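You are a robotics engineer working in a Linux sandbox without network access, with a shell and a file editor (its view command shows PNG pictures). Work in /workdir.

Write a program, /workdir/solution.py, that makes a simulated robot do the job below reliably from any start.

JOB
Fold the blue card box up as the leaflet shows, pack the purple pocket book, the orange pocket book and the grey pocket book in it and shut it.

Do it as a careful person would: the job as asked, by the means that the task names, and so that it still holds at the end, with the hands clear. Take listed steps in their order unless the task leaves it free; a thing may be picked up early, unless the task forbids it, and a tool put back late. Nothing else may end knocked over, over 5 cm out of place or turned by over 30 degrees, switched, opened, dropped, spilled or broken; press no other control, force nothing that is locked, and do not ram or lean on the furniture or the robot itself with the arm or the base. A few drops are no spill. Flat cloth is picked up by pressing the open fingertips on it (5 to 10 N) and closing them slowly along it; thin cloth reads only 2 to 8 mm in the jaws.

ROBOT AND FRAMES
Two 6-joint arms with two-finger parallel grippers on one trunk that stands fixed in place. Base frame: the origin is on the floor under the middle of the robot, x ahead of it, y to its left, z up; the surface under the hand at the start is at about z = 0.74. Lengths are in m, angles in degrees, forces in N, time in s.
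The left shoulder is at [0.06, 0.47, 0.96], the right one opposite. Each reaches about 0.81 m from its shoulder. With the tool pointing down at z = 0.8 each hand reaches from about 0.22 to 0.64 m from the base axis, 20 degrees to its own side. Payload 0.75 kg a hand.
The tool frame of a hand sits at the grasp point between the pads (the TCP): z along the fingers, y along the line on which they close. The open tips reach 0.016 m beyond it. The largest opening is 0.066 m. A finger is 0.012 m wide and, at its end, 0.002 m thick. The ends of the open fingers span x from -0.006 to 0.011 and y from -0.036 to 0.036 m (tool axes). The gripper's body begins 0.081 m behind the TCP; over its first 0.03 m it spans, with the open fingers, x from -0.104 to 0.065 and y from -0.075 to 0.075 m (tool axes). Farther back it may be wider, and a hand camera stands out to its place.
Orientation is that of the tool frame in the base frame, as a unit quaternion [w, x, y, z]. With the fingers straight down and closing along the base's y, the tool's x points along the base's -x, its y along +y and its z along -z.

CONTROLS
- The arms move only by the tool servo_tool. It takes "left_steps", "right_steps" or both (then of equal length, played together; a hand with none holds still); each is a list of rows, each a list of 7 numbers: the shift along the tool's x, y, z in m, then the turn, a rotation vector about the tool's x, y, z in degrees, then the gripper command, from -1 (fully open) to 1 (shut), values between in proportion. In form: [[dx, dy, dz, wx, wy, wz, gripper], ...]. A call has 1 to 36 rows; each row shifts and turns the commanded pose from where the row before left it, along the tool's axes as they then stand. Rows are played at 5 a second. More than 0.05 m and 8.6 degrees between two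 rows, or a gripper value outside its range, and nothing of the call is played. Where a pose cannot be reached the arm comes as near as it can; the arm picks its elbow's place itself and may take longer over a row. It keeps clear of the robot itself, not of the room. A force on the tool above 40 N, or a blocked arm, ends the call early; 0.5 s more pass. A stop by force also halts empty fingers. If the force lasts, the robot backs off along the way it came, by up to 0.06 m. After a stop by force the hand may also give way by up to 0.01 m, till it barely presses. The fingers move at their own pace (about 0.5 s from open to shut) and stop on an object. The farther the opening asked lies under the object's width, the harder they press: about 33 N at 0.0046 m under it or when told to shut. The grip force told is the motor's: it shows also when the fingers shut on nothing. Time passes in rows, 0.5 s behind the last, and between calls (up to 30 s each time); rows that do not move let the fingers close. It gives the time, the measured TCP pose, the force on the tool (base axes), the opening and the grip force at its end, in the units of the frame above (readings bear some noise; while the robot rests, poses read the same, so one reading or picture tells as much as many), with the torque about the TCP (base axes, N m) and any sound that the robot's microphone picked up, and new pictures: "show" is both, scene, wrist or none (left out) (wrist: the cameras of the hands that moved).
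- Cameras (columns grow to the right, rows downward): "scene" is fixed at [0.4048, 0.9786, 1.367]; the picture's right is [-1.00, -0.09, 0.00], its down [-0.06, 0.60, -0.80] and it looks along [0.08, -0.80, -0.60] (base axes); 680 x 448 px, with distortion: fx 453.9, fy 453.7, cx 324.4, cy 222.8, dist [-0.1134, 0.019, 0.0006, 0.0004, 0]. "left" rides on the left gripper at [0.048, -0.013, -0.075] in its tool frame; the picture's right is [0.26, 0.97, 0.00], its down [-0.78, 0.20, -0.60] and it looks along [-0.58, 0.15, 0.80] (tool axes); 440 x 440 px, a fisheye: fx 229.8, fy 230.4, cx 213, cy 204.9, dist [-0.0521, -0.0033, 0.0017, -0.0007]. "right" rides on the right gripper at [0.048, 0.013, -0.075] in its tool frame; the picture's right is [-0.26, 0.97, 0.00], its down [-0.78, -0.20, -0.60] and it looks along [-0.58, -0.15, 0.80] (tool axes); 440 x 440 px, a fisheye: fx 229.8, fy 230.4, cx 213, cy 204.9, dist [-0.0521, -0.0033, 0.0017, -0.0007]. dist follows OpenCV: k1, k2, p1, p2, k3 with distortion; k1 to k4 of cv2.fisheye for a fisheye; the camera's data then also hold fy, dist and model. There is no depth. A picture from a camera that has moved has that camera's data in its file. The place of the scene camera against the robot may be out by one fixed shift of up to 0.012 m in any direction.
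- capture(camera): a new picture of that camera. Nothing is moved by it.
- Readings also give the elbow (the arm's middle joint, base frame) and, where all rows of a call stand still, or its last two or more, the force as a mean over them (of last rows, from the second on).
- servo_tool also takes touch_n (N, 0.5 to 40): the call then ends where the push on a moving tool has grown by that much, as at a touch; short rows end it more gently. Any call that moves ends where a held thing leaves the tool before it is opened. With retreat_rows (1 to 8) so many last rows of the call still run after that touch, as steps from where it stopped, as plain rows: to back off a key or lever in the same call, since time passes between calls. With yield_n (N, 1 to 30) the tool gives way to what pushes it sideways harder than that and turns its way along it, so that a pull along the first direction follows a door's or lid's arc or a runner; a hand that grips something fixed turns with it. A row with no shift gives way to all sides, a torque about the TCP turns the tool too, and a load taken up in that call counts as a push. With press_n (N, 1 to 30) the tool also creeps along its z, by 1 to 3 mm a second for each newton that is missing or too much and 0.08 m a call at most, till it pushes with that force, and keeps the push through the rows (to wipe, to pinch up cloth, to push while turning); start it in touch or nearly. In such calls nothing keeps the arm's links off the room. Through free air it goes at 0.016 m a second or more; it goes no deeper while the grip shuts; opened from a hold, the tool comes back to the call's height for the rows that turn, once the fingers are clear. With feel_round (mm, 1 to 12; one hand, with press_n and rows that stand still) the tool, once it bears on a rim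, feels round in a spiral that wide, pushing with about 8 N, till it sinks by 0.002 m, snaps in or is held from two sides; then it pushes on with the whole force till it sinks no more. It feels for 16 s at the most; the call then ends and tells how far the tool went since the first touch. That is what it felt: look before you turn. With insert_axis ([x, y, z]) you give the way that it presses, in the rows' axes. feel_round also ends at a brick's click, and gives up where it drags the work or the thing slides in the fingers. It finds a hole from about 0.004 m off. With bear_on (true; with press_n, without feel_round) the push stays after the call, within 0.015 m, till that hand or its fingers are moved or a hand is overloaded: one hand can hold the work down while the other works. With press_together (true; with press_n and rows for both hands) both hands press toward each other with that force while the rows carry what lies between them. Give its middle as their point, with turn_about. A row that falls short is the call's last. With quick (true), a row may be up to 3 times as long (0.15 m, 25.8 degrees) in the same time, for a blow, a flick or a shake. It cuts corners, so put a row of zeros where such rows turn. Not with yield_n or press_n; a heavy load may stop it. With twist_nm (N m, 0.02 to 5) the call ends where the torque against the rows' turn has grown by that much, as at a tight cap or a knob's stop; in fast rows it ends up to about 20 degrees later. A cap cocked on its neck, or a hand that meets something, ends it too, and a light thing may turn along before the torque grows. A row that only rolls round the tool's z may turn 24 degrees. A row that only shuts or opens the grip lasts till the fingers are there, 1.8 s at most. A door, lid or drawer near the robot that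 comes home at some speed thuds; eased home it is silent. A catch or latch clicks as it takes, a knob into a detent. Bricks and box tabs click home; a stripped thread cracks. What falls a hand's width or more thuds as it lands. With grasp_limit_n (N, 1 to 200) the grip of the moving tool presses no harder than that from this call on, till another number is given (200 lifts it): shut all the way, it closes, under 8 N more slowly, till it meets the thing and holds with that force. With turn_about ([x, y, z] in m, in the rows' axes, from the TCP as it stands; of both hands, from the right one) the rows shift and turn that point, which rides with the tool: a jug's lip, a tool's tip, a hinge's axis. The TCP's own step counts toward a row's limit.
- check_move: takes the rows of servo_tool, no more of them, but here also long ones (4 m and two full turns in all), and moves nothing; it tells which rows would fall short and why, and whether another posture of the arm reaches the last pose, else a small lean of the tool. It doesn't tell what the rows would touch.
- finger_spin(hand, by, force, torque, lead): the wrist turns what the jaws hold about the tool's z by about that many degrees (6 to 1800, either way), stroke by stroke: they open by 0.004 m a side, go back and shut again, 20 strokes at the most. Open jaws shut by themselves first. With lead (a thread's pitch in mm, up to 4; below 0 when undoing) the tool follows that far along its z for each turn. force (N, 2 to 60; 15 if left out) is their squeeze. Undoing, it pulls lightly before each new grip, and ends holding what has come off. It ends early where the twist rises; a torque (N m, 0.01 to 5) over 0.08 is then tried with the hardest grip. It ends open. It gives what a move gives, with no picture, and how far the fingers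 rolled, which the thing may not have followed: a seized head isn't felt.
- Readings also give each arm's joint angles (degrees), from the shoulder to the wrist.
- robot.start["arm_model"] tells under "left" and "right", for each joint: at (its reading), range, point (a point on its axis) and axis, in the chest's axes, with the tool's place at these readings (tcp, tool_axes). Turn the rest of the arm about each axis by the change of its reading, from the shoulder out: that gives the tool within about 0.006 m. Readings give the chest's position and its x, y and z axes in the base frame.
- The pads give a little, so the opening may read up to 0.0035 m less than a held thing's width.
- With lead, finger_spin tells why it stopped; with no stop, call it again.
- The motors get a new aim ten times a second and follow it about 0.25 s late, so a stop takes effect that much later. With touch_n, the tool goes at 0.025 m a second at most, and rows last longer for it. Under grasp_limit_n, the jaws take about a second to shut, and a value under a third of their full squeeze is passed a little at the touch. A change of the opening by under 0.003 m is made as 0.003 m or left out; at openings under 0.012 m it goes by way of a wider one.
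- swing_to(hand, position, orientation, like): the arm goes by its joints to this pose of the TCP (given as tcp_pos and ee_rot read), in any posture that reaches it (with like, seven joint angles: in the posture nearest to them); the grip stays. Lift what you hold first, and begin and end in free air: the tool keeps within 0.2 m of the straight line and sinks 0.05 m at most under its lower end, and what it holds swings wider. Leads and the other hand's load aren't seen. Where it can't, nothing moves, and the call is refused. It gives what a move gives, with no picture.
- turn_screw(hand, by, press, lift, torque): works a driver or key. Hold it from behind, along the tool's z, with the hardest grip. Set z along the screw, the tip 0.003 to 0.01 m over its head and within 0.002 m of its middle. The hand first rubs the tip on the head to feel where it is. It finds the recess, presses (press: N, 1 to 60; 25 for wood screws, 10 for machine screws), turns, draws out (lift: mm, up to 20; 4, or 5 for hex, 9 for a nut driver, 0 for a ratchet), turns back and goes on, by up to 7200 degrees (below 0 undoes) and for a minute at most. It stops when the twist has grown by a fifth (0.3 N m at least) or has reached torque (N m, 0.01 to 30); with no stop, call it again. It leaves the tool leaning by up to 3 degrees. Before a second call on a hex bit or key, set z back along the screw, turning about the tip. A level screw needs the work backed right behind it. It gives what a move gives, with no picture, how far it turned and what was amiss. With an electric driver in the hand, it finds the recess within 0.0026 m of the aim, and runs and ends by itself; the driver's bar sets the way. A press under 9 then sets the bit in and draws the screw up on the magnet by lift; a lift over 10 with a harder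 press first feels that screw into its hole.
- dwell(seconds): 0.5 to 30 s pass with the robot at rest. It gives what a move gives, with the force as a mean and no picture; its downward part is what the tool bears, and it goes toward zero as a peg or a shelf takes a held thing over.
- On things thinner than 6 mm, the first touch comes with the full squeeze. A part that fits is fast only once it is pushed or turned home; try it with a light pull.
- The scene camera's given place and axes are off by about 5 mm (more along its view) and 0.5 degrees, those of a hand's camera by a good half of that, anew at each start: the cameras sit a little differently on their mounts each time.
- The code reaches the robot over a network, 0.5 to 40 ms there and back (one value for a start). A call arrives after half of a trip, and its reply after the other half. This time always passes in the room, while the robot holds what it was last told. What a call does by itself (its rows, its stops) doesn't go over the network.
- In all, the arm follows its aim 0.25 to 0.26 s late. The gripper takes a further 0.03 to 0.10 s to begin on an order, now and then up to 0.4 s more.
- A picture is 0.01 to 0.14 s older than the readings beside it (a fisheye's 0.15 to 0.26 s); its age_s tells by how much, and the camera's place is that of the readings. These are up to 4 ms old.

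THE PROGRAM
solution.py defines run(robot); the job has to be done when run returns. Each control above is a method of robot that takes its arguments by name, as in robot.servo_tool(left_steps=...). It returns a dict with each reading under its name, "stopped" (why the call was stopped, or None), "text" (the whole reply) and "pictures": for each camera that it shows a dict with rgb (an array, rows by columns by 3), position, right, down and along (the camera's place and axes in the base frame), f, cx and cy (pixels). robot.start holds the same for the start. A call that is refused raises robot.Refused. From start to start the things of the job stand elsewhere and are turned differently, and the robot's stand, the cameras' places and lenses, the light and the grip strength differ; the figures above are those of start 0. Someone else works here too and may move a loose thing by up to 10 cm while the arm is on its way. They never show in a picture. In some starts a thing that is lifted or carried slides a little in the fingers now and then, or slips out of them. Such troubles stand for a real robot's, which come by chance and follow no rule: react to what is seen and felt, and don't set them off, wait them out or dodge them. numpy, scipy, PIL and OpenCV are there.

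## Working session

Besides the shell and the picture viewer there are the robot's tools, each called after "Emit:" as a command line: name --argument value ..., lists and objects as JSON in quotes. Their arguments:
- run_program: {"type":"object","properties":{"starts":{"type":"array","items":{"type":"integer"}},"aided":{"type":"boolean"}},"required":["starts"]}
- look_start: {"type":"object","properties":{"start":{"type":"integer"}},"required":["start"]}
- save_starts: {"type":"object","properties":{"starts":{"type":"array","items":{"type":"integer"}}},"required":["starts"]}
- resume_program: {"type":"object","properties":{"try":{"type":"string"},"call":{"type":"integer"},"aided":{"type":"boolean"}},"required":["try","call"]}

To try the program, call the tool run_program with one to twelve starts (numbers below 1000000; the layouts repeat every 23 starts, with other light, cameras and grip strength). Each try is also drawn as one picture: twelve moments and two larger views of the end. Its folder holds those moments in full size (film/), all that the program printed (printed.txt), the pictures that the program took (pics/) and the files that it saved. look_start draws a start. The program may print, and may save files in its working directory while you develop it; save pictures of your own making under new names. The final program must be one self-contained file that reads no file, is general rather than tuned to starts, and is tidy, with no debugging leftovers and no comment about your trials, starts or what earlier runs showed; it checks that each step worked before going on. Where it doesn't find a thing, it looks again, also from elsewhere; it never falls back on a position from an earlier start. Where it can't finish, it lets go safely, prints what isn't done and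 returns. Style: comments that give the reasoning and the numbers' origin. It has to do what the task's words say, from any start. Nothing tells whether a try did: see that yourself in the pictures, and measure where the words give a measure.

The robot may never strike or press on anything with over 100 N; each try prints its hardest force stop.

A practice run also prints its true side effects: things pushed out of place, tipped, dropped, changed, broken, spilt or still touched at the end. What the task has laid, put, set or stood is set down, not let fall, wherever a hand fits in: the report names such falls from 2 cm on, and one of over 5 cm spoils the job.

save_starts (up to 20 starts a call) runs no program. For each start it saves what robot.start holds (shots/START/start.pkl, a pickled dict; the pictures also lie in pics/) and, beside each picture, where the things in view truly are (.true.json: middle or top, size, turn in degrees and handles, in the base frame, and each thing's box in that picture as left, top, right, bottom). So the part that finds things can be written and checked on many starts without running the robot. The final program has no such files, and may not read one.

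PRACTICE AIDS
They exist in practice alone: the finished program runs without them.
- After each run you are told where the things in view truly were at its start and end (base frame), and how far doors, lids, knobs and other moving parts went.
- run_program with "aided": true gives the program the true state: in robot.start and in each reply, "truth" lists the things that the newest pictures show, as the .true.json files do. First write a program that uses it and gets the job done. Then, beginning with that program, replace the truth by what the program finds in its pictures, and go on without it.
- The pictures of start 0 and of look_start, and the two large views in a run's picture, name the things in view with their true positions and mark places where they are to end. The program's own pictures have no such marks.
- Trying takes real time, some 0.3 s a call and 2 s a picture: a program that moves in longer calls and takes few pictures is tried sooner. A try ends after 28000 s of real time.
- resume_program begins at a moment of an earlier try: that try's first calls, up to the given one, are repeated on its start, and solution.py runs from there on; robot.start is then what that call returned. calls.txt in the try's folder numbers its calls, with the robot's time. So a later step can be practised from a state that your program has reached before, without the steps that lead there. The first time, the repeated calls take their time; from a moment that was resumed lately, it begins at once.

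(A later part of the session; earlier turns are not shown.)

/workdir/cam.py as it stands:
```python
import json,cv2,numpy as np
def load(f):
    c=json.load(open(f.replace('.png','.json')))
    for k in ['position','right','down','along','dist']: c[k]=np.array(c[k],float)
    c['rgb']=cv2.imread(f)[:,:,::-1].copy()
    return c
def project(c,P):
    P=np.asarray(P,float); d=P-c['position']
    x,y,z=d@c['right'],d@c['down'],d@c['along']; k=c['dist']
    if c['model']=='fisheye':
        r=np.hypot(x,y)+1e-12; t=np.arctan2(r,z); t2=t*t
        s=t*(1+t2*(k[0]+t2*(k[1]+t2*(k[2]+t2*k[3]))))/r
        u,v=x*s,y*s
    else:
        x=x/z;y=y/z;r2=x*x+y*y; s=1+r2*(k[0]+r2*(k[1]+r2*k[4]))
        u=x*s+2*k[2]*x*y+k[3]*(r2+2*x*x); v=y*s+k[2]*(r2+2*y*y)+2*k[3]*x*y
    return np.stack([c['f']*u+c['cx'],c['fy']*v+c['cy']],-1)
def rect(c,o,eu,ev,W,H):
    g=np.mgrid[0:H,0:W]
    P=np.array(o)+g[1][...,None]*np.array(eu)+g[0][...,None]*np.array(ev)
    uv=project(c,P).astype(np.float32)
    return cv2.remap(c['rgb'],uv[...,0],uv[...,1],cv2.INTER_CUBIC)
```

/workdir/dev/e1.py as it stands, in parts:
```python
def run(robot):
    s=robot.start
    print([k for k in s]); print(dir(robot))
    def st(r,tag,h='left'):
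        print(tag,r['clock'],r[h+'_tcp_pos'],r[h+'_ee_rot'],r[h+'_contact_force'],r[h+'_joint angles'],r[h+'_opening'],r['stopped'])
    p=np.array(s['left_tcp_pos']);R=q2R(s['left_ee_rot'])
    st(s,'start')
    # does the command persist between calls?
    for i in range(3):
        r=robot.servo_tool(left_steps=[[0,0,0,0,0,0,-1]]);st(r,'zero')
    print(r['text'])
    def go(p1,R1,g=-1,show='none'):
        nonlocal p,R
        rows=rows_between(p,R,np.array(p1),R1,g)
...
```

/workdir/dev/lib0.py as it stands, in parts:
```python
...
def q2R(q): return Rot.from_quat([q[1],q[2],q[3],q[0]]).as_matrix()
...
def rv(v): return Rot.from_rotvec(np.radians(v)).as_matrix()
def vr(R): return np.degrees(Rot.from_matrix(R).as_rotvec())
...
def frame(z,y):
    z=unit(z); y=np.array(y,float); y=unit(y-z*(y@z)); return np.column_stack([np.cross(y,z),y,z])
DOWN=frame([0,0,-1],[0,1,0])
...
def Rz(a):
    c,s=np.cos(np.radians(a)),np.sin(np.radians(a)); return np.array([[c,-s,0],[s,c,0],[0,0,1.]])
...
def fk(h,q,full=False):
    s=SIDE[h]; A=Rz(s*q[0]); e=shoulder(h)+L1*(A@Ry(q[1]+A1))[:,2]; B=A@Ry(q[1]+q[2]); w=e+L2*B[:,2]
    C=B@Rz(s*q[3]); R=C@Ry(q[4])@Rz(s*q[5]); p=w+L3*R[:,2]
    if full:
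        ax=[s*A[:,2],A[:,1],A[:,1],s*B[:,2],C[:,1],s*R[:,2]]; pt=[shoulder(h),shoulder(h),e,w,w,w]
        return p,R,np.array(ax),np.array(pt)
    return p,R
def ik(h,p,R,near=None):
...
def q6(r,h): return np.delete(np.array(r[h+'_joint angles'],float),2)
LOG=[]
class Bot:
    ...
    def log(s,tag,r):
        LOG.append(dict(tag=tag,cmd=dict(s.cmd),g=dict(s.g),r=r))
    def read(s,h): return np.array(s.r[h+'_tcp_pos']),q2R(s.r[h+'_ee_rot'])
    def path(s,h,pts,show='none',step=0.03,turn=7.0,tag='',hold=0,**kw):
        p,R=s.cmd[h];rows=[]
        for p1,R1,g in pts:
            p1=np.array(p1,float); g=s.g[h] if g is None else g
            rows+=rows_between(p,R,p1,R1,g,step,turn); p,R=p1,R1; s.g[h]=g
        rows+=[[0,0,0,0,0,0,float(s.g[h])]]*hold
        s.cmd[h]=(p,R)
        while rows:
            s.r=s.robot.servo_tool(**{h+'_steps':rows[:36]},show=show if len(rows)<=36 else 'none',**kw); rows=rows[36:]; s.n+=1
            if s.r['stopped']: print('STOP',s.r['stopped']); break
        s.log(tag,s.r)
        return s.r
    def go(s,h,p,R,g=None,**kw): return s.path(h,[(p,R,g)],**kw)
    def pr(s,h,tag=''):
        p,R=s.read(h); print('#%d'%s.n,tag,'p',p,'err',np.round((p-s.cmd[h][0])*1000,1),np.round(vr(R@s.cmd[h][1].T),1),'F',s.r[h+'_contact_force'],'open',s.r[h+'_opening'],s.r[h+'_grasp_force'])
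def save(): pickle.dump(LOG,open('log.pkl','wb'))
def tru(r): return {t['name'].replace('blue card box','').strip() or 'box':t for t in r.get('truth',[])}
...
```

```bash
cd /workdir; cat > fit0.py <<'E'
exec(open('dev/lib0.py').read())
from cam import project,rect
from scipy.ndimage import map_coordinates
half=[(0,-166),(42,-166),(44,-168),(74,-168),(76,-166),(102.5,-166),(105,-119),(106.5,-112),(106.5,-64),(110,-64),(111,-118.5),(145,-118.5),(153.5,-100),(154.5,-61),(154.5,61),(153.5,100),(145,118.5),(111,118.5),(111,64),(106.5,64),(106.5,112.5),(102.5,113),(102.5,120),(115,126),(126,138),(136,155),(143,172),(143,210),(102.5,225),(102.5,233),(96,233),(86,272),(0,272)]
def outline(half):
    P=np.array(half+[(-x,y) for x,y in half[::-1][1:-1]],float)/1000
    polys=[P]+[np.array([(x0,-60),(x0,-55),(x0+36,-55),(x0+36,-60)])/1000 for x0 in (41,-77)]
    pts=[];nrm=[];ids=[];k=0
    for P in polys:
        for a,b in zip(P,np.roll(P,-1,0)):
            L=np.linalg.norm(b-a);k+=1
            if L<0.012: continue
            t=(b-a)/L
            for s in np.arange(0.003,L-0.0029,0.003): pts.append(a+t*s);nrm.append([t[1],-t[0]]);ids.append(k)
    return np.array(pts),np.array(nrm),np.array(ids)
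TH=0.0025
def movecam(c,x,c0):
    D=Rot.from_rotvec(x[3:6]).as_matrix(); d=dict(c)
    d['position']=c['position']+x[:3]
    for k in ['right','down','along']: d[k]=D@c[k]
    return d
def ortho(c):
    M=np.column_stack([c['right'],c['down'],c['along']]);U,_,V=np.linalg.svd(M);M=U@V; d=dict(c); d['right'],d['down'],d['along']=M.T; return d
def fitcam(c,B,o,pts,nrm,radii=(30,20,12,6,4,3,3,3)):
    im=c['rgb'].astype(np.float32); F=im[...,2]-im[...,0]; S=im.sum(-1)+20
    c=ortho(c); N=np.c_[nrm,np.zeros(len(nrm))]@B.T
    for r in radii:
        P=np.c_[pts,np.zeros(len(pts))]@B.T+o
        P[:,2]+=np.where(((c['position']-P)*N).sum(1)>0,0,TH)
        uv=project(c,P); T=np.cross([0,0,1.],N); t=project(c,P+T*1e-3)-uv; n=np.c_[t[:,1],-t[:,0]]; n/=np.linalg.norm(n,axis=1)[:,None]
        n*=np.sign(((project(c,P+N*1e-3)-uv)*n).sum(1))[:,None]
        s=np.arange(-r-2,r+2.01,0.5); X=uv[:,None]+n[:,None]*s[None,:,None]
        f=map_coordinates(F,[X[...,1],X[...,0]],order=1); ss=map_coordinates(S,[X[...,1],X[...,0]],order=1,cval=20)
        g=f[:,2:-6]-f[:,6:-2]; ok=(f[:,:-8]/ss[:,:-8]>0.1)&(f[:,8:]/ss[:,8:]<-0.12)&(ss[:,8:]>100)
        k=np.argmax(g*ok*(1-0.3*np.abs(s[4:-4])/r),1); I=np.arange(len(k)); good=ok[I,k]&(k>0)&(k<g.shape[1]-1)&(g[I,k]>20)
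        k=np.clip(k,1,g.shape[1]-2); a,b,d=g[I,k-1],g[I,k],g[I,k+1]; off=s[4:-4][k]+0.5*np.clip(0.5*(a-d)/np.minimum(a-2*b+d,-1e-6),-1,1)
        good&=np.hypot(uv[:,0]-220,uv[:,1]-220)<222
        J=np.stack([((project(movecam(c,e*1e-5,0),P)-uv)*n).sum(1)/1e-5 for e in np.eye(6)],1)
        x=np.zeros(6)
        for it in range(8):
            e=off-J@x; w=good/(1+(e/max(0.4,r/(2+it)*0.6))**2)
            x=np.linalg.solve(J.T@(J*w[:,None])+np.diag([1e4]*3+[2e2]*3)*(r/3),J.T@(w*off))
        c=movecam(c,x,0)
    e=off-J@x
    scale=((project(c,P+N*1e-3)-project(c,P))*n).sum(1)
    C=np.linalg.inv(J.T@(J*w[:,None])+1e-6*np.eye(6))
    return c,good,e,scale,np.sqrt(np.diag(C))*0.3
if __name__=='__main__':
    pts,nrm,ids=outline(half); res={}; s=0.00025;W,H=1360,1880; acc=np.zeros((H,W,3));wa=np.zeros((H,W))
    for st in [0,2,13]:
        L=pickle.load(open(f'runs/004_start{st}/log.pkl','rb')); T=tru(L[0]['r']); B=Rz(T['box']['yaw']); o=np.array(T['box']['centre']); o[2]=0.74
        for i,l in enumerate(L):
            c0=l['r']['pictures']['left']; c,good,e,sc,sd=fitcam(c0,B,o,pts,nrm)
            M=lambda c:np.column_stack([c['right'],c['down'],c['along']])
            if st==0: print(i,good.sum(),round(np.median(np.abs(e[good])),2),np.round((c['position']-c0['position'])*1000,1),np.round(vr(M(c)@M(ortho(c0)).T),2),np.round(sd[:3]*1000,2))
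            res[st,i]=(c,good,e,sc,sd)
    pickle.dump(res,open('dev/fit004.pkl','wb'))
E
python3 fit0.py
```

```text
0 392 0.39 [ 3.6 -3.7 -5.3] [-0.51 -1.26  4.33] [0.39 0.58 0.15]
1 366 0.39 [ 5.4  2.  -4.6] [-0.52  0.    4.83] [0.14 0.14 0.08]
2 203 0.29 [-3.4 -3.4 -4.7] [-0.18 -0.76  4.8 ] [0.34 0.43 0.15]
3 409 0.33 [-1.3 -2.7 -7.8] [ 1.43 -1.68  3.82] [0.15 0.16 0.1 ]
4 421 0.39 [-4.4 -2.6 -7.7] [-2.12 -2.47  3.16] [0.22 0.3  0.18]
5 391 0.24 [ 2.1 -1.2 -4.3] [-1.18 -1.12  4.43] [0.2  0.33 0.15]
6 349 0.38 [ 3.8 -1.8 -3. ] [-1.26 -0.55  4.57] [0.26 0.44 0.25]
7 331 0.25 [ 0.  -8.4 -4.5] [-0.58 -1.07  5.19] [0.09 0.24 0.12]
8 470 0.31 [ 5.  -0.6 -4.9] [-0.33 -0.97  4.39] [0.25 0.22 0.17]
9 197 0.38 [ 5.1  1.3 -3.4] [-0.91 -0.82  4.65] [0.19 0.23 0.13]
10 409 0.31 [ 5.5 -3.1 -2. ] [0.09 1.79 4.7 ] [0.25 0.44 0.19]
11 260 0.28 [ 2.7  0.7 -3.3] [-1.78 -1.93  3.99] [0.13 0.19 0.12]
12 389 0.24 [ 2.6 -1.5 -4.7] [-0.97 -1.22  4.36] [0.18 0.29 0.17]
13 241 0.31 [-3.2 -6.4 -5. ] [-0.05 -1.01  4.84] [0.29 0.43 0.15]
14 409 0.31 [-4.6 -2.6 -5.7] [-1.07 -1.7   4.39] [0.13 0.14 0.14]
15 426 0.27 [-0.5 -3.1 -6.2] [ 0.22 -1.53  4.46] [0.15 0.2  0.14]
16 335 0.25 [ 1.5 -2.8 -5.8] [-0.72 -1.29  4.54] [0.12 0.23 0.1 ]
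17 200 0.13 [ 2.  -3.9 -6.5] [-0.4  -0.98  4.85] [0.14 0.28 0.19]
18 143 0.21 [ 2.4  1.4 -4.8] [-0.61 -1.37  4.02] [0.32 0.37 0.17]
19 293 0.3 [-0.7 -4.1 -7.1] [-0.26 -1.63  4.56] [0.13 0.27 0.12]
20 336 0.3 [ 3.   2.7 -4.3] [-1.05 -2.51  3.47] [0.13 0.07 0.1 ]
21 395 0.36 [-1.3 -8.3 -4.9] [-0.53 -1.62  4.66] [0.15 0.33 0.13]
22 381 0.4 [ 0.4 -5.2 -6.3] [-0.74 -1.92  4.29] [0.2  0.34 0.19]
23 286 0.24 [ 6.2  3.6 -3.4] [-1.32 -0.82  4.59] [0.14 0.17 0.08]
24 374 0.39 [-3.2 -1.8 -6. ] [-0.58 -1.86  4.1 ] [0.23 0.27 0.11]
25 294 0.23 [-4.2 -4.4 -3. ] [ 0.13 -0.05  5.15] [0.09 0.16 0.11]
26 330 0.29 [-1.4 -4.  -7. ] [ 0.57 -1.15  4.75] [0.11 0.22 0.08]
27 224 0.12 [ 0.3 -4.3 -7.2] [-0.38 -1.66  4.72] [0.14 0.33 0.07]
28 205 0.14 [ 0.3 -4.3 -7.3] [-0.4  -1.66  4.75] [0.17 0.41 0.07]
29 200 0.13 [ 0.3 -4.5 -7.3] [-0.35 -1.66  4.71] [0.18 0.47 0.07]
30 189 0.27 [ 0.  -6.5 -7.5] [ 0.08 -1.88  4.62] [0.24 0.35 0.09]
```

```bash
cd /workdir; cat > fit1.py <<'E'
from fit0 import *
res=pickle.load(open('dev/fit004.pkl','rb'))
s=0.00025;W,H=1360,1880; acc=np.zeros((H,W,3));wa=np.zeros((H,W))
for st in [0,2,13]:
    L=pickle.load(open(f'runs/004_start{st}/log.pkl','rb')); T=tru(L[0]['r']); B=Rz(T['box']['yaw']); o=np.array(T['box']['centre']); o[2]=0.74+TH
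    med=np.median([l['r']['pictures']['left']['rgb'] for l in L[:27]],0)
    mx=np.max([np.abs(l['r']['pictures']['left']['rgb'][...,2].astype(int)-l['r']['pictures']['left']['rgb'][...,0]) for l in L[:27]],0)
    m=cv2.erode((cv2.medianBlur(mx.astype(np.uint8),5)>45).astype(np.uint8),np.ones((9,9)))
    for i in range(27):
        c=res[st,i][0]
        o0=o+B@[-0.17,0.285,0]
        g=np.mgrid[0:H,0:W]; P=o0+g[1][...,None]*B[:,0]*s-g[0][...,None]*B[:,1]*s
        uv=project(c,P).astype(np.float32); im=cv2.remap(c['rgb'],uv[...,0],uv[...,1],cv2.INTER_CUBIC); mm=cv2.remap(m,uv[...,0],uv[...,1],cv2.INTER_NEAREST)
        d=c['position']-P; D=np.linalg.norm(d,axis=-1); w=mm*(d[...,2]/D)**6/D**6
        acc+=im*w[...,None]; wa+=w
a=acc/(wa[...,None]+1e-9); np.save('dev/blankavg.npy',a)
a=np.clip(a*1.3,0,255).astype(np.uint8)[:,:,::-1].copy()
for x,y in half:
    for sx in (-1,1): cv2.circle(a,(int((sx*x+170)*4),int((285-y)*4)),3,(0,0,255),-1)
cv2.imwrite('v/a.png',a[:,:800])
E
python3 fit1.py
```

```text
(no output)
```

View /workdir/v/a.png

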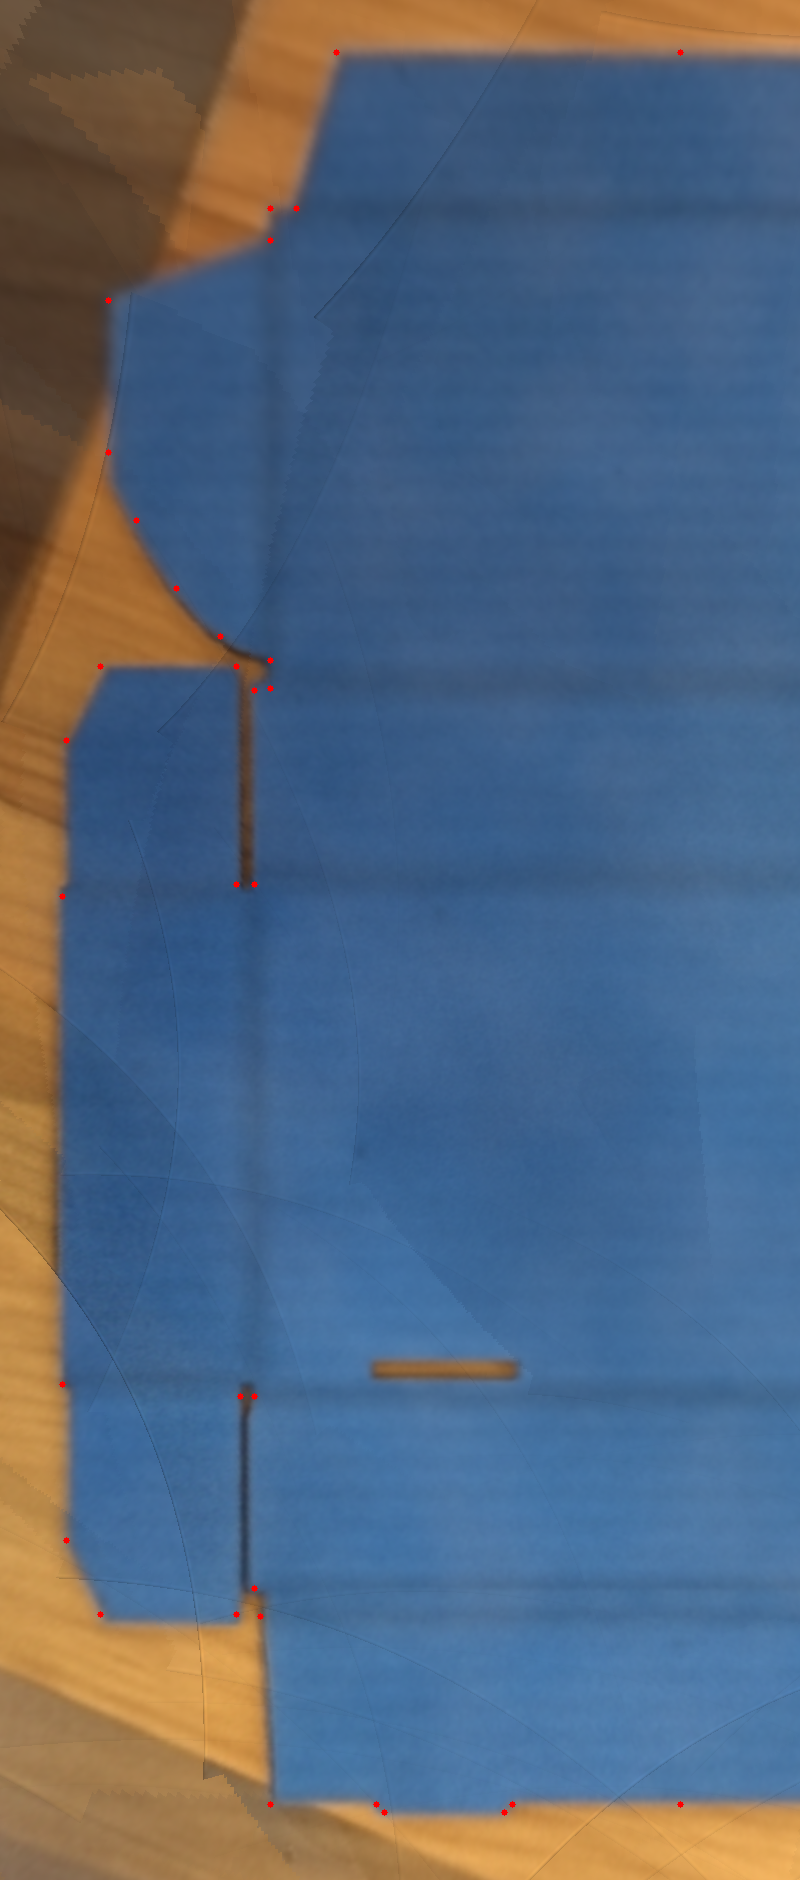

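```bash
cd /workdir; cat > fit2.py <<'E'
from fit0 import *
import fit0,json,glob,collections
D=collections.defaultdict(list)
def add(T):
    if 'box' not in T: return
    B=Rz(T['box']['yaw']); c=np.array(T['box']['centre'])
    for n,t in T.items():
        if 'pivot' in t: D[n].append(np.r_[B.T@(t['centre']-c),B.T@(t['pivot']-c)])
for i in range(23):
    T={}
    for c in ['scene','left','right']: T.update(tru({'truth':json.load(open(f'shots/{i}/pics/000_{c}.true.json'))['things']}))
    add(T)
Ls={st:pickle.load(open(f'runs/004_start{st}/log.pkl','rb')) for st in [0,2,13]}
for st in Ls:
    T={}
    for l in Ls[st]: T.update(tru(l['r']))
    add(T)
for n in sorted(D): print(n,len(D[n]),np.round(np.mean(D[n],0)[[0,1,3,4]]*1000,1))
half=[(0,-166),(42,-166),(43,-168),(75,-168),(76,-166),(101.5,-166),(104.5,-119),(106.5,-112),(106.5,-64),(109.5,-64),(109.5,-120.5),(144,-120.5),(153,-100),(153,-61),(154.5,-61),(154.5,61),(153,61),(153,99),(144,118.5),(110,118.5),(110,64),(106.5,64),(106.5,112.5),(102.5,113),(102.5,120),(115,125),(126,138),(136,155),(142.5,168),(142.5,210),(102.5,225),(102.5,233),(96,233),(86,272),(0,272)]
pts,nrm,ids=outline(half); res=pickle.load(open('dev/fit004.pkl','rb'))
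E=collections.defaultdict(list)
for st in Ls:
    T=tru(Ls[st][0]['r']); B=Rz(T['box']['yaw']); o=np.array(T['box']['centre']); o[2]=0.74
    for i in range(31):
        r=fitcam(res[st,i][0],B,o,pts,nrm,(4,3,3)); res[st,i]=r; c,good,e,sc,sd=r
        if i>26: continue
        P=np.c_[pts,np.zeros(len(pts))]@B.T+o; N=np.c_[nrm,np.zeros(len(nrm))]@B.T; d=c['position']-P; slope=(d*N).sum(1)/d[:,2]
        for k in np.where(good&(np.abs(e)<2))[0]: E[ids[k]].append((e[k]/sc[k],sc[k],slope[k]))
for k in sorted(E):
    a=np.array(E[k]); w=a[:,1]**2; m=pts[ids==k].mean(0)*1000
    f=lambda s:round(np.average(a[s,0],weights=w[s]),2) if s.sum()>5 else None
    print(k,np.round(m),np.round(nrm[ids==k][0],1),len(a),f(a[:,2]<-0.4),f(np.abs(a[:,2])<0.4),f(a[:,2]>0.4))
pickle.dump(res,open('dev/fit004.pkl','wb'))
E
python3 fit2.py
```

```text
back wall 26 [ 0.2 88.2  0.1 64.1]
front wall 25 [ -0.  -88.4   0.  -64. ]
inner wall 22 [  -0.1 -142.5   -0.1 -118.9]
left back ear 20 [-130.5   87.9 -131.3   60.9]
left front ear 21 [-130.6  -90.1 -131.2  -60.7]
left lid wing 9 [-119.5  174.4 -101.8  171.3]
left side 26 [-130.8    0.  -106.5    0. ]
lid 14 [  0.1 171.3   0.  112.1]
lid flap 6 [ -0.1 249.6  -0.2 230. ]
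right back ear 20 [130.6  87.6 131.1  60.8]
right front ear 21 [130.5 -90.  131.1 -60.8]
right lid wing 10 [119.8 174.2 102.3 171.5]
right side 23 [130.6  -0.  106.4  -0.1]
wall top 24 [  -0.2 -115.8   -0.1 -112.1]
1 [  21. -166.] [ 0. -1.] 539 -0.59 -0.61 None
3 [  58. -168.] [ 0. -1.] 322 0.43 0.3 None
5 [  88. -166.] [ 0. -1.] 227 -0.63 -0.72 None
6 [ 103. -144.] [ 1.  -0.1] 559 -0.18 -0.63 None
8 [107. -88.] [ 1. -0.] 1 None None None
10 [109. -91.] [-1. -0.] 44 None -0.86 -1.56
11 [ 126. -121.] [ 0. -1.] 446 0.14 0.17 None
12 [ 148. -111.] [ 0.9 -0.4] 273 -0.32 -0.26 None
13 [153. -80.] [ 1. -0.] 645 -0.06 -0.04 None
15 [154.  -1.] [ 1. -0.] 2256 0.36 0.33 None
17 [153.  79.] [ 1. -0.] 588 -0.05 -0.11 None
18 [149. 109.] [0.9 0.4] 312 -0.95 -0.85 None
19 [128. 119.] [0. 1.] 563 -0.79 -0.42 None
20 [110.  91.] [-1. -0.] 440 -0.23 -0.48 -0.85
22 [107.  88.] [ 1. -0.] 389 -0.83 -0.45 -1.03
25 [108. 122.] [ 0.4 -0.9] 176 None -0.08 -0.42
26 [120. 131.] [ 0.8 -0.6] 240 0.98 0.8 0.07
27 [131. 146.] [ 0.9 -0.5] 277 1.66 1.36 0.42
28 [139. 160.] [ 0.9 -0.4] 158 1.5 1.16 0.36
29 [143. 189.] [ 1. -0.] 672 -0.24 -0.42 None
30 [123. 217.] [0.4 0.9] 662 0.23 None None
33 [ 91. 252.] [1.  0.2] 623 0.4 0.36 None
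34 [ 44. 272.] [0. 1.] 1618 -0.11 None None
35 [-42. 272.] [0. 1.] 1435 -0.13 None None
36 [-91. 253.] [-1.   0.2] 664 0.32 0.22 None
39 [-122.  218.] [-0.4  0.9] 566 0.17 None None
40 [-143.  189.] [-1. -0.] 452 -0.33 -0.42 None
41 [-140.  163.] [-0.9 -0.4] 174 0.67 1.11 None
42 [-131.  147.] [-0.9 -0.5] 298 1.09 1.45 0.7
43 [-121.  132.] [-0.8 -0.6] 245 0.67 0.92 0.06
44 [-109.  123.] [-0.4 -0.9] 171 None -0.02 -0.39
47 [-107.   89.] [-1. -0.] 225 -0.68 -0.34 None
49 [-110.   91.] [ 1. -0.] 262 None -0.35 -1.67
50 [-126.  119.] [0. 1.] 581 -0.86 -0.25 None
51 [-148.  109.] [-0.9  0.4] 344 -0.98 -0.74 None
52 [-153.   81.] [-1. -0.] 628 -0.15 -0.06 None
54 [-154.    1.] [-1. -0.] 1985 0.37 0.31 None
56 [-153.  -80.] [-1. -0.] 522 0.06 -0.1 None
57 [-149. -110.] [-0.9 -0.4] 238 -0.04 -0.31 None
58 [-128. -121.] [ 0. -1.] 416 0.04 0.22 None
59 [-109.  -93.] [ 1. -0.] 44 None -0.7 -2.08
63 [-103. -141.] [-1.  -0.1] 632 -0.12 -0.59 None
64 [ -90. -166.] [ 0. -1.] 271 -0.89 -0.73 None
66 [ -60. -168.] [ 0. -1.] 401 0.4 0.42 None
68 [ -21. -166.] [ 0. -1.] 553 -0.54 -0.61 None
70 [ 59. -55.] [ 0. -1.] 754 -0.75 -0.23 None
72 [ 59. -60.] [0. 1.] 739 None -0.02 -0.22
74 [-59. -55.] [ 0. -1.] 673 -0.64 -0.22 None
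76 [-59. -60.] [0. 1.] 675 None 0.0 -0.29
```

```bash
cd /workdir; sed -i 's/P\[:,2\]+=np.where.*/P[:,2]+=TH/' fit0.py; cat > fit2.py <<'E'
from fit0 import *
import fit0,json,glob,collections
Ls={st:pickle.load(open(f'runs/004_start{st}/log.pkl','rb')) for st in [0,2,13]}
half=[(0,-165.3),(42,-165.3),(43,-168.2),(75,-168.2),(76,-165.3),(101,-165.3),(104.2,-119),(106.2,-112),(106.2,-64),(109.8,-64),(109.8,-120.6),(143.6,-120.6),(153,-100),(153,-61),(154.8,-61),(154.8,61),(153,61),(153,96),(143.6,116),(110,116),(110,64),(106.2,64),(106.2,112),(102.2,112),(102.2,118),(115,123),(126.5,135),(137,152),(142.2,166),(142.2,207.5),(102.2,222.5),(102.2,230),(96.3,230),(86.3,269),(0,269)]
def outline(half):
    P=np.array(half+[(-x,y) for x,y in half[::-1][1:-1]],float)/1000
    polys=[P]+[np.array([(x0,-60),(x0,-55.3),(x0+36,-55.3),(x0+36,-60)])/1000 for x0 in (41,-77)]
    pts=[];nrm=[];ids=[];k=0
    for P in polys:
        for a,b in zip(P,np.roll(P,-1,0)):
            L=np.linalg.norm(b-a);k+=1
            if L<0.012: continue
            t=(b-a)/L
            for s in np.arange(0.003,L-0.0029,0.003): pts.append(a+t*s);nrm.append([t[1],-t[0]]);ids.append(k)
    return np.array(pts),np.array(nrm),np.array(ids)
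pts,nrm,ids=outline(half); res=pickle.load(open('dev/fit004.pkl','rb'))
E=collections.defaultdict(list);A=[]
for st in Ls:
    T=tru(Ls[st][0]['r']); B=Rz(T['box']['yaw']); o=np.array(T['box']['centre']); o[2]=0.74
    for i in range(31):
        r=fitcam(res[st,i][0],B,o,pts,nrm,(4,3,3)); res[st,i]=r; c,good,e,sc,sd=r; A.append(np.median(np.abs(e[good])))
        if i>26: continue
        P=np.c_[pts,np.zeros(len(pts))]@B.T+o; N=np.c_[nrm,np.zeros(len(nrm))]@B.T; d=c['position']-P; slope=(d*N).sum(1)/d[:,2]
        for k in np.where(good&(np.abs(e)<2))[0]: E[ids[k]].append((e[k]/sc[k],sc[k],slope[k]))
print(np.mean(A))
for k in sorted(E):
    a=np.array(E[k]); w=a[:,1]**2; m=pts[ids==k].mean(0)*1000
    f=lambda s:round(np.average(a[s,0],weights=w[s]),2) if s.sum()>5 else None
    if m[0]>0: print(k,np.round(m),np.round(nrm[ids==k][0],1),len(a),f(a[:,2]<-0.4),f(np.abs(a[:,2])<0.4),f(a[:,2]>0.4))
pickle.dump(res,open('dev/fit004.pkl','wb'))
E
python3 fit2.py
```

```text
0.12058847977924116
1 [  21. -165.] [ 0. -1.] 541 0.07 -0.05 None
3 [  58. -168.] [ 0. -1.] 322 0.08 -0.03 None
5 [  88. -165.] [ 0. -1.] 232 -0.01 -0.21 None
6 [ 103. -143.] [ 1.  -0.1] 567 0.03 0.05 None
8 [106. -88.] [ 1. -0.] 2 None None None
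10 [110. -91.] [-1. -0.] 44 None -0.42 -0.09
11 [ 126. -121.] [ 0. -1.] 452 0.32 0.09 None
12 [ 148. -111.] [ 0.9 -0.4] 275 0.02 -0.25 None
13 [153. -80.] [ 1. -0.] 644 -0.0 -0.13 None
15 [155.  -1.] [ 1. -0.] 2257 -0.0 -0.1 None
17 [153.  77.] [ 1. -0.] 535 -0.28 -0.31 None
18 [149. 106.] [0.9 0.4] 313 -0.49 -0.55 None
19 [127. 116.] [0. 1.] 568 0.13 -0.09 None
20 [110.  90.] [-1. -0.] 412 -0.09 -0.18 0.11
22 [106.  88.] [ 1. -0.] 385 -0.14 -0.02 0.48
25 [108. 120.] [ 0.4 -0.9] 187 None 0.48 0.72
26 [120. 128.] [ 0.7 -0.7] 238 0.38 0.37 0.84
27 [131. 143.] [ 0.9 -0.5] 275 0.04 0.18 0.67
28 [140. 159.] [ 0.9 -0.3] 208 0.42 0.42 None
29 [142. 186.] [ 1. -0.] 619 -0.4 -0.3 None
30 [123. 215.] [0.4 0.9] 662 0.31 None None
33 [ 91. 249.] [1.  0.2] 623 -0.07 0.01 None
34 [ 44. 269.] [0. 1.] 1614 0.15 None None
70 [ 59. -55.] [ 0. -1.] 751 0.05 -0.09 None
72 [ 59. -60.] [0. 1.] 746 None 0.03 0.23
```

```bash
cd /workdir; cat > fit3.py <<'E'
from fit0 import *
from scipy.optimize import least_squares
Ls={st:pickle.load(open(f'runs/004_start{st}/log.pkl','rb')) for st in [0,2,13]}
res=pickle.load(open('dev/fit004.pkl','rb')); h='left'
M=lambda c:np.column_stack([c['right'],c['down'],c['along']])
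def grav(h,q):
    p,R,ax,pt=fk(h,q,True); w=pt[3]; e=pt[2]; s=pt[0]
    ms=[(0.8,(s+e)/2*0.6+e*0.4,1),(0.75,e*0.45+w*0.55,2),(0.9,w+R@[-0.02,0,0.08],5)]
    t=np.zeros(6)
    for m,c,k in ms:
        for j in range(k+1): t[j]+=ax[j]@np.cross(c-pt[j],[0,0,-9.81*m])
    return t
for st in Ls:
    L=Ls[st]
    # camera as given, relative to the read tool
    rel=[(q2R(l['r'][h+'_ee_rot']).T@(l['r']['pictures'][h]['position']-l['r'][h+'_tcp_pos']),q2R(l['r'][h+'_ee_rot']).T@M(ortho(l['r']['pictures'][h]))) for l in L]
    cp=np.mean([a for a,b in rel],0); cR=Rot.from_matrix([b for a,b in rel]).mean().as_matrix(); print('cam',cp,np.std([a for a,b in rel],0))
    Q=[];QC=[]
    for l in L:
        c=ortho(l['r']['pictures'][h]); R=M(c)@cR.T; p=np.array(l['r'][h+'_tcp_pos'])
        Q.append(ik(h,p,R,q6(l['r'],h))); QC.append(ik(h,*l['cmd'][h],near=Q[-1]))
    Q=np.array(Q);QC=np.array(QC); G=np.array([grav(h,q) for q in Q])
    dirn=[np.zeros(6)]
    for i in range(1,len(L)):
        p0,R0=L[i-1]['cmd'][h];p1,R1=L[i]['cmd'][h]; s=dirn[-1].copy(); qp=QC[i-1]
        for u in np.linspace(0,1,30)[1:]:
            q=ik(h,p0+(p1-p0)*u,R0@rv(vr(R0.T@R1)*u),qp); s=np.clip(s+(q-qp)/0.5,-1,1); qp=q
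        dirn.append(s)
    dirn=np.array(dirn)
    if st==0:
        for i in range(1,27): print(np.round(Q[i]-QC[i],2),np.round(dirn[i],1))
    def f(x,mode):
        out=[]
        for i in range(28):
            q=Q[i]+x[:6]
            if mode>=1: q=q+x[15:21]*G[i]
            if mode>=2: q=q+x[21:27]*dirn[i]
            p,R=fk(h,q); P=p+R@(cp+x[6:9]/1000); C=R@cR@rv(x[9:12]); c=res[st,i][0]
            out.append(np.r_[(P-c['position'])*1000+x[12:15],vr(C@M(c).T)*3])
        return np.r_[np.ravel(out),x[:6]/5,x[6:9]/4,x[9:12]/0.4,x[12:15]/0.4,x[15:]/2]
    for mode in range(3):
        r=least_squares(f,np.zeros(27),args=(mode,),loss='soft_l1'); e=r.fun[:168].reshape(-1,6); x=r.x
        print(st,mode,'rms',np.round(e.std(0)/[1,1,1,3,3,3],2),'\n   off',np.round(x[:6],2),'cam',np.round(x[6:12],2),'box',np.round(x[12:15],1),'\n   grav',np.round(x[15:21],2),'lash',np.round(x[21:],2))
    pickle.dump((Q,QC,G,dirn),open(f'dev/q{st}.pkl','wb'))
E
python3 fit3.py
```

```text
cam [ 0.0485 -0.0125 -0.073 ] [0.0001 0.0002 0.0002]
[ 0.05 -0.2  -0.54 -0.47  0.79  0.21] [-0.8  1.   1.   1.  -1.   1. ]
[ 0.11  1.21 -0.58 -0.07  0.41  0.35] [-1. -1.  1. -1. -1. -1.]
[-0.15  0.01 -0.23 -0.28  0.04 -0.01] [ 0.9  1.  -1.   1.   1.   1. ]
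[ 0.08  0.43 -0.17  0.05  0.33  0.39] [ 0.7 -1.   1.  -1.  -1.  -1. ]
[ 0.2  -0.31  0.35 -0.26  0.35 -0.02] [-1.  1. -1.  1. -1.  1.]
[-0.01  0.78 -0.35 -0.33  0.19  0.09] [ 1. -1.  1.  1. -1.  1.]
[ 0.21 -0.27 -0.21  0.01  0.05 -0.02] [-1.   0.6  1.   1.  -1.  -1. ]
[ 0.11 -0.14  0.14 -0.5  -0.12  0.12] [ 1.  1. -1.  1.  1.  1.]
[ 0.13  0.79 -0.24  0.03  0.1   0.22] [-1.  -1.   1.   1.  -1.   0.7]
[ 0.1   0.51  0.01  0.52 -0.19 -0.14] [-1. -1.  1.  1.  1. -1.]
[ 0.07 -0.42  0.49 -0.22 -0.47  0.44] [ 1.  1. -1. -1.  1.  1.]
[ 0.17 -0.44  0.45 -0.17 -0.24  0.18] [-1.  1. -1.  1.  1. -1.]
[ 0.13 -0.07 -0.37 -0.04  0.16  0.07] [-1.   1.   0.7  1.   1.  -1. ]
[ 0.2   0.52 -0.21  0.33  0.04  0.33] [-1. -1.  1. -1. -1. -1.]
[-0.14 -0.19  0.   -0.23  0.18 -0.33] [ 1.  1. -1.  1.  1.  1.]
[ 0.05  0.84 -0.53  0.05  0.55 -0.06] [-1. -1.  1. -1. -1.  1.]
[-0.07 -0.39  0.31  0.33  0.04 -0.08] [-1.   1.  -1.   1.  -0.6 -1. ]
[ 0.01 -0.43  0.36 -0.   -0.21  0.09] [ 1.  1. -1. -1.  1.  1.]
[ 0.04 -0.24  0.09 -0.04 -0.03  0.44] [ 1.  1. -1. -1.  1. -1.]
[-0.13 -0.24 -0.05  0.11  0.08 -0.23] [ 1.  1. -1. -1.  1.  1.]
[ 0.14  0.41 -0.2  -0.06  0.02  0.23] [-1. -1.  1.  1.  1. -1.]
[-0.04  0.5   0.5   0.14 -0.29 -0.12] [-1. -1. -1. -1.  1.  1.]
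[ 0.17 -0.45  0.51 -0.06  0.18 -0.08] [-1.  1. -1.  1. -1.  1.]
[-0.21  0.92 -0.36  0.62 -0.11 -0.1 ] [ 1.  -1.   1.  -1.   0.9 -1. ]
[ 0.22 -0.01 -0.59 -0.06  0.44  0.13] [-1.   0.5  1.   1.  -1.  -1. ]
[-0.09 -0.3   0.15 -0.2  -0.13 -0.24] [ 1.   1.  -1.   0.3  1.   1. ]
0 0 rms [0.57 0.58 0.49 0.12 0.13 0.08] 
   off [-0.14 -0.01  0.36  0.43 -1.65  4.24] cam [-1.56 -0.44  4.65 -0.14  0.12  0.07] box [-3.2 -0.1  0.2] 
   grav [0. 0. 0. 0. 0. 0.] lash [0. 0. 0. 0. 0. 0.]
0 1 rms [0.54 0.63 0.3  0.11 0.16 0.09] 
   off [-0.1  -0.53  0.98  0.42 -1.66  4.28] cam [-1.46 -0.36  4.98 -0.08  0.12  0.07] box [-2.3 -0.1  0. ] 
   grav [-0.    0.05 -0.13 -0.42 -0.19 -0.21] lash [0. 0. 0. 0. 0. 0.]
0 2 rms [0.54 0.62 0.3  0.11 0.16 0.08] 
   off [-0.1  -0.46  1.01  0.43 -1.7   4.27] cam [-1.47 -0.36  4.82 -0.09  0.13  0.07] box [-2.3 -0.1  0. ] 
   grav [ 0.    0.04 -0.14 -0.49 -0.11 -0.3 ] lash [-0.01  0.01 -0.    0.01  0.03  0.05]
cam [ 0.0486 -0.0124 -0.073 ] [0.0002 0.0002 0.0002]
2 0 rms [0.63 0.73 0.61 0.11 0.11 0.13] 
   off [-0.99 -0.33  0.56  2.57 -0.88  1.34] cam [-0.26 -0.27 -3.68  0.29  0.06  0.04] box [-0.4  0.2  0.1] 
   grav [0. 0. 0. 0. 0. 0.] lash [0. 0. 0. 0. 0. 0.]
2 1 rms [0.6  0.74 0.44 0.12 0.13 0.13] 
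   off [-0.98 -0.7   1.16  2.57 -0.86  1.36] cam [-0.34 -0.22 -3.46  0.3   0.07  0.05] box [-0.2  0.1 -0. ] 
   grav [-0.    0.04 -0.16  0.01  0.05 -0.54] lash [0. 0. 0. 0. 0. 0.]
2 2 rms [0.59 0.69 0.43 0.13 0.13 0.13] 
   off [-0.98 -0.6   1.27  2.57 -0.89  1.35] cam [-0.24 -0.28 -3.52  0.31  0.08  0.05] box [-0.2  0.1 -0. ] 
   grav [-0.    0.03 -0.18 -0.07  0.15 -0.47] lash [ 0.   -0.   -0.05 -0.03  0.    0.01]
cam [ 0.0486 -0.0124 -0.073 ] [0.0002 0.0002 0.0001]
13 0 rms [0.84 1.   0.56 0.17 0.11 0.1 ] 
   off [-0.82  0.4  -0.43  1.78  1.36  1.55] cam [-8.3   0.14  4.57  0.19 -0.08 -0.06] box [ 3.1 -0.1  0.3] 
   grav [0. 0. 0. 0. 0. 0.] lash [0. 0. 0. 0. 0. 0.]
13 1 rms [0.8  1.02 0.56 0.17 0.11 0.1 ] 
   off [-0.83  0.52 -0.28  1.78  1.37  1.54] cam [-8.28  0.14  4.53  0.2  -0.08 -0.06] box [ 2.8 -0.1  0.3] 
   grav [ 0.   -0.01 -0.06 -0.02 -0.04  0.67] lash [0. 0. 0. 0. 0. 0.]
13 2 rms [0.76 0.98 0.54 0.17 0.11 0.12] 
   off [-0.85  0.67 -0.35  1.78  1.32  1.52] cam [-8.08  0.12  4.03  0.22 -0.06 -0.05] box [ 2.5 -0.   0.3] 
   grav [ 0.   -0.02 -0.06 -0.24 -0.16  0.88] lash [-0.06 -0.    0.01 -0.07  0.01 -0.03]
```

```bash
cd /workdir; python3 - <<'E'
s=open('dev/lib0.py').read()
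s=s.replace("LOG=[]\n","LOG=[]\n_out=open('out.txt','w') if __name__!='__main__' and 0 else None\nOUT=[]\ndef say(*a): OUT.append(' '.join(str(x) for x in a))\n")
s=s.replace("print('#%d'%s.n","say('#%d'%s.n").replace("print('STOP'","say('STOP'")
s=s.replace("def save(): pickle.dump(LOG,open('log.pkl','wb'))","def save(): pickle.dump(LOG,open('log.pkl','wb')); open('out.txt','w').write('\\n'.join(OUT)+'\\n')")
open('dev/lib0.py','w').write(s)
E
cat > dev/e3.py <<'E'
def run(robot):
    b=Bot(robot)
    P=np.array([0.36,0.06,0.86])
    # right camera looks level at the left gripper
    Rr=frame([0,np.cos(np.radians(50)),-np.sin(np.radians(50))],[-1,0,0])
    b.go('right',[0.36,-0.12,0.88],Rr,-1)
    for yaw,g in [(0,-1),(90,-1),(45,-1),(-90,-1),(-90,1),(0,1)]:
        b.go('left',P,Rz(yaw)@DOWN,g,hold=2); b.pr('left')
        r=robot.capture(camera='right'); b.log('cap',dict(b.r,pictures=r['pictures']))
    say(r['text'])
    save()
E
cat dev/lib0.py dev/e3.py > solution.py
```

```text
(no output)
```

Emit:
run_program --starts '[3]'

```text
start 3: the program ran to its end; ended at 22 s after 13 calls; force stops 0; side effects: none; picture: runs/005_start3/film.png
truly, at the start (base frame, m): blue card box middle [0.443, 0.251, 0.741], turned -75.0 degrees; purple pocket book middle [0.375, 0.045, 0.748], turned 65.0 degrees; blue card box inside top [0.445, 0.251, 0.743], turned -75.0 degrees; orange pocket book middle [0.491, 0.015, 0.748], turned 159.0 degrees; grey pocket book middle [0.587, -0.202, 0.748], turned 128.0 degrees; blue card box front wall middle [0.358, 0.227, 0.741], turned to -0.0 degrees (shut 90.0, open 0.0); blue card box wall top middle [0.332, 0.22, 0.741], turned to -0.0 degrees (shut 90.0, open 0.0); blue card box inner wall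 middle [0.306, 0.213, 0.741], turned to -0.0 degrees (shut 90.0, open 0.0); letter i block middle [0.343, -0.133, 0.752], turned -86.0 degrees; blue card box left front ear middle [0.322, 0.353, 0.741], turned to -0.0 degrees (shut 90.0, open 0.0); blue card box right front ear middle [0.391, 0.101, 0.741], turned to -0.0 degrees (shut 90.0, open 0.0); blue card box left side middle [0.409, 0.377, 0.741], turned to 0.0 degrees (shut 90.0, open 0.0); blue card box right side middle [0.478, 0.125, 0.741], turned to 0.0 degrees (shut 90.0, open 0.0); blue card box back wall middle [0.528, 0.274, 0.741], turned to -0.0 degrees (shut 90.0, open 0.0); blue card box left back ear middle [0.493, 0.4, 0.741], turned to 0.0 degrees (shut 90.0, open 0.0); blue card box right back ear middle [0.562, 0.148, 0.741], turned to 0.0 degrees (shut 90.0, open 0.0)
truly, at the end (base frame, m): blue card box middle [0.443, 0.251, 0.741], turned -75.0 degrees; purple pocket book middle [0.375, 0.045, 0.748], turned 65.0 degrees; blue card box inside top [0.445, 0.251, 0.743], turned -75.0 degrees; orange pocket book middle [0.491, 0.015, 0.748], turned 159.0 degrees; grey pocket book middle [0.587, -0.202, 0.748], turned 128.0 degrees; blue card box right front ear middle [0.391, 0.101, 0.741], turned to -0.0 degrees (shut 90.0, open 0.0); letter i block middle [0.343, -0.133, 0.752], turned -86.0 degrees; blue card box right side middle [0.478, 0.125, 0.741], turned to 0.0 degrees (shut 90.0, open 0.0); blue card box wall top middle [0.332, 0.22, 0.741], turned to -0.0 degrees (shut 90.0, open 0.0); blue card box inner wall middle [0.306, 0.213, 0.741], turned to -0.0 degrees (shut 90.0, open 0.0); blue card box front wall middle [0.358, 0.227, 0.741], turned to -0.0 degrees (shut 90.0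, open 0.0); blue card box right back ear middle [0.562, 0.148, 0.741], turned to 0.0 degrees (shut 90.0, open 0.0); blue card box back wall middle [0.528, 0.274, 0.741], turned to -0.0 degrees (shut 90.0, open 0.0); blue card box left front ear middle [0.322, 0.353, 0.741], turned to -0.0 degrees (shut 90.0, open 0.0); letter r block middle [0.568, -0.304, 0.752], turned -94.0 degrees; blue card box right lid wing middle [0.643, 0.181, 0.741], turned to 0.0 degrees (shut 90.0, open 0.0)
truly, parts that move: blue card box front wall turns from 90 (shut) to 0 (open) degrees: -0 at the start, -0 to -0 on the way, -0 at the end; blue card box wall top turns from 90 (shut) to 0 (open) degrees: -0 at the start, -0 to -0 on the way, -0 at the end; blue card box inner wall turns from 90 (shut) to 0 (open) degrees: -0 at the start, -0 to -0 on the way, -0 at the end; blue card box left front ear turns from 90 (shut) to 0 (open) degrees: -0 at the start, -0 to -0 on the way, -0 at the end; blue card box right front ear turns from 90 (shut) to 0 (open) degrees: -0 at the start, -0 to -0 on the way, -0 at the end; blue card box left side turns from 90 (shut) to 0 (open) degrees: 0 at the start, 0 to 0 on the way, 0 at the end; blue card box right side turns from 90 (shut) to 0 (open) degrees: 0 at the start, 0 to 0 on the way, 0 at the end; blue card box back wall turns from 90 (shut) to 0 (open) degrees: -0 at the start, -0 to -0 on the way, -0 at the end
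```

```bash
cd /workdir; cat > fin0.py <<'E'
from fit0 import *
L=pickle.load(open('runs/005_start3/log.pkl','rb'))
out=[]
for l in L:
    if l['tag']!='cap': continue
    c=l['r']['pictures']['right']; p=np.array(l['r']['left_tcp_pos']); R=q2R(l['r']['left_ee_rot'])
    # plane through the tool axis, facing the camera
    s=0.0004;W,H=520,520
    im=rect(c,p+np.array([-W/2*s,0,0.17]),np.array([s,0,0]),np.array([0,0,-s]),W,H)
    im=(255*(im/255.)**0.55).astype(np.uint8)
    for z in range(-20,171,20): cv2.putText(im,str(-z),(0,int((170-z)/0.4)+4),0,0.4,(255,255,0))
    for x in range(-80,81,20): cv2.putText(im,'|'+str(x),(int(W/2+x/0.4)-2,H-4),0,0.4,(255,255,0))
    out.append(im); print(c['position']-p)
cv2.imwrite('v/a.png',np.vstack([np.hstack(out[:3]),np.hstack(out[3:])])[:,:,::-1])
E
python3 fin0.py
```

```text
[-0.0122 -0.2642  0.047 ]
[-0.0139 -0.2623  0.0495]
[-0.0147 -0.2616  0.0494]
[-0.0152 -0.2615  0.05  ]
[-0.0147 -0.2619  0.05  ]
[-0.0141 -0.2619  0.0501]
```

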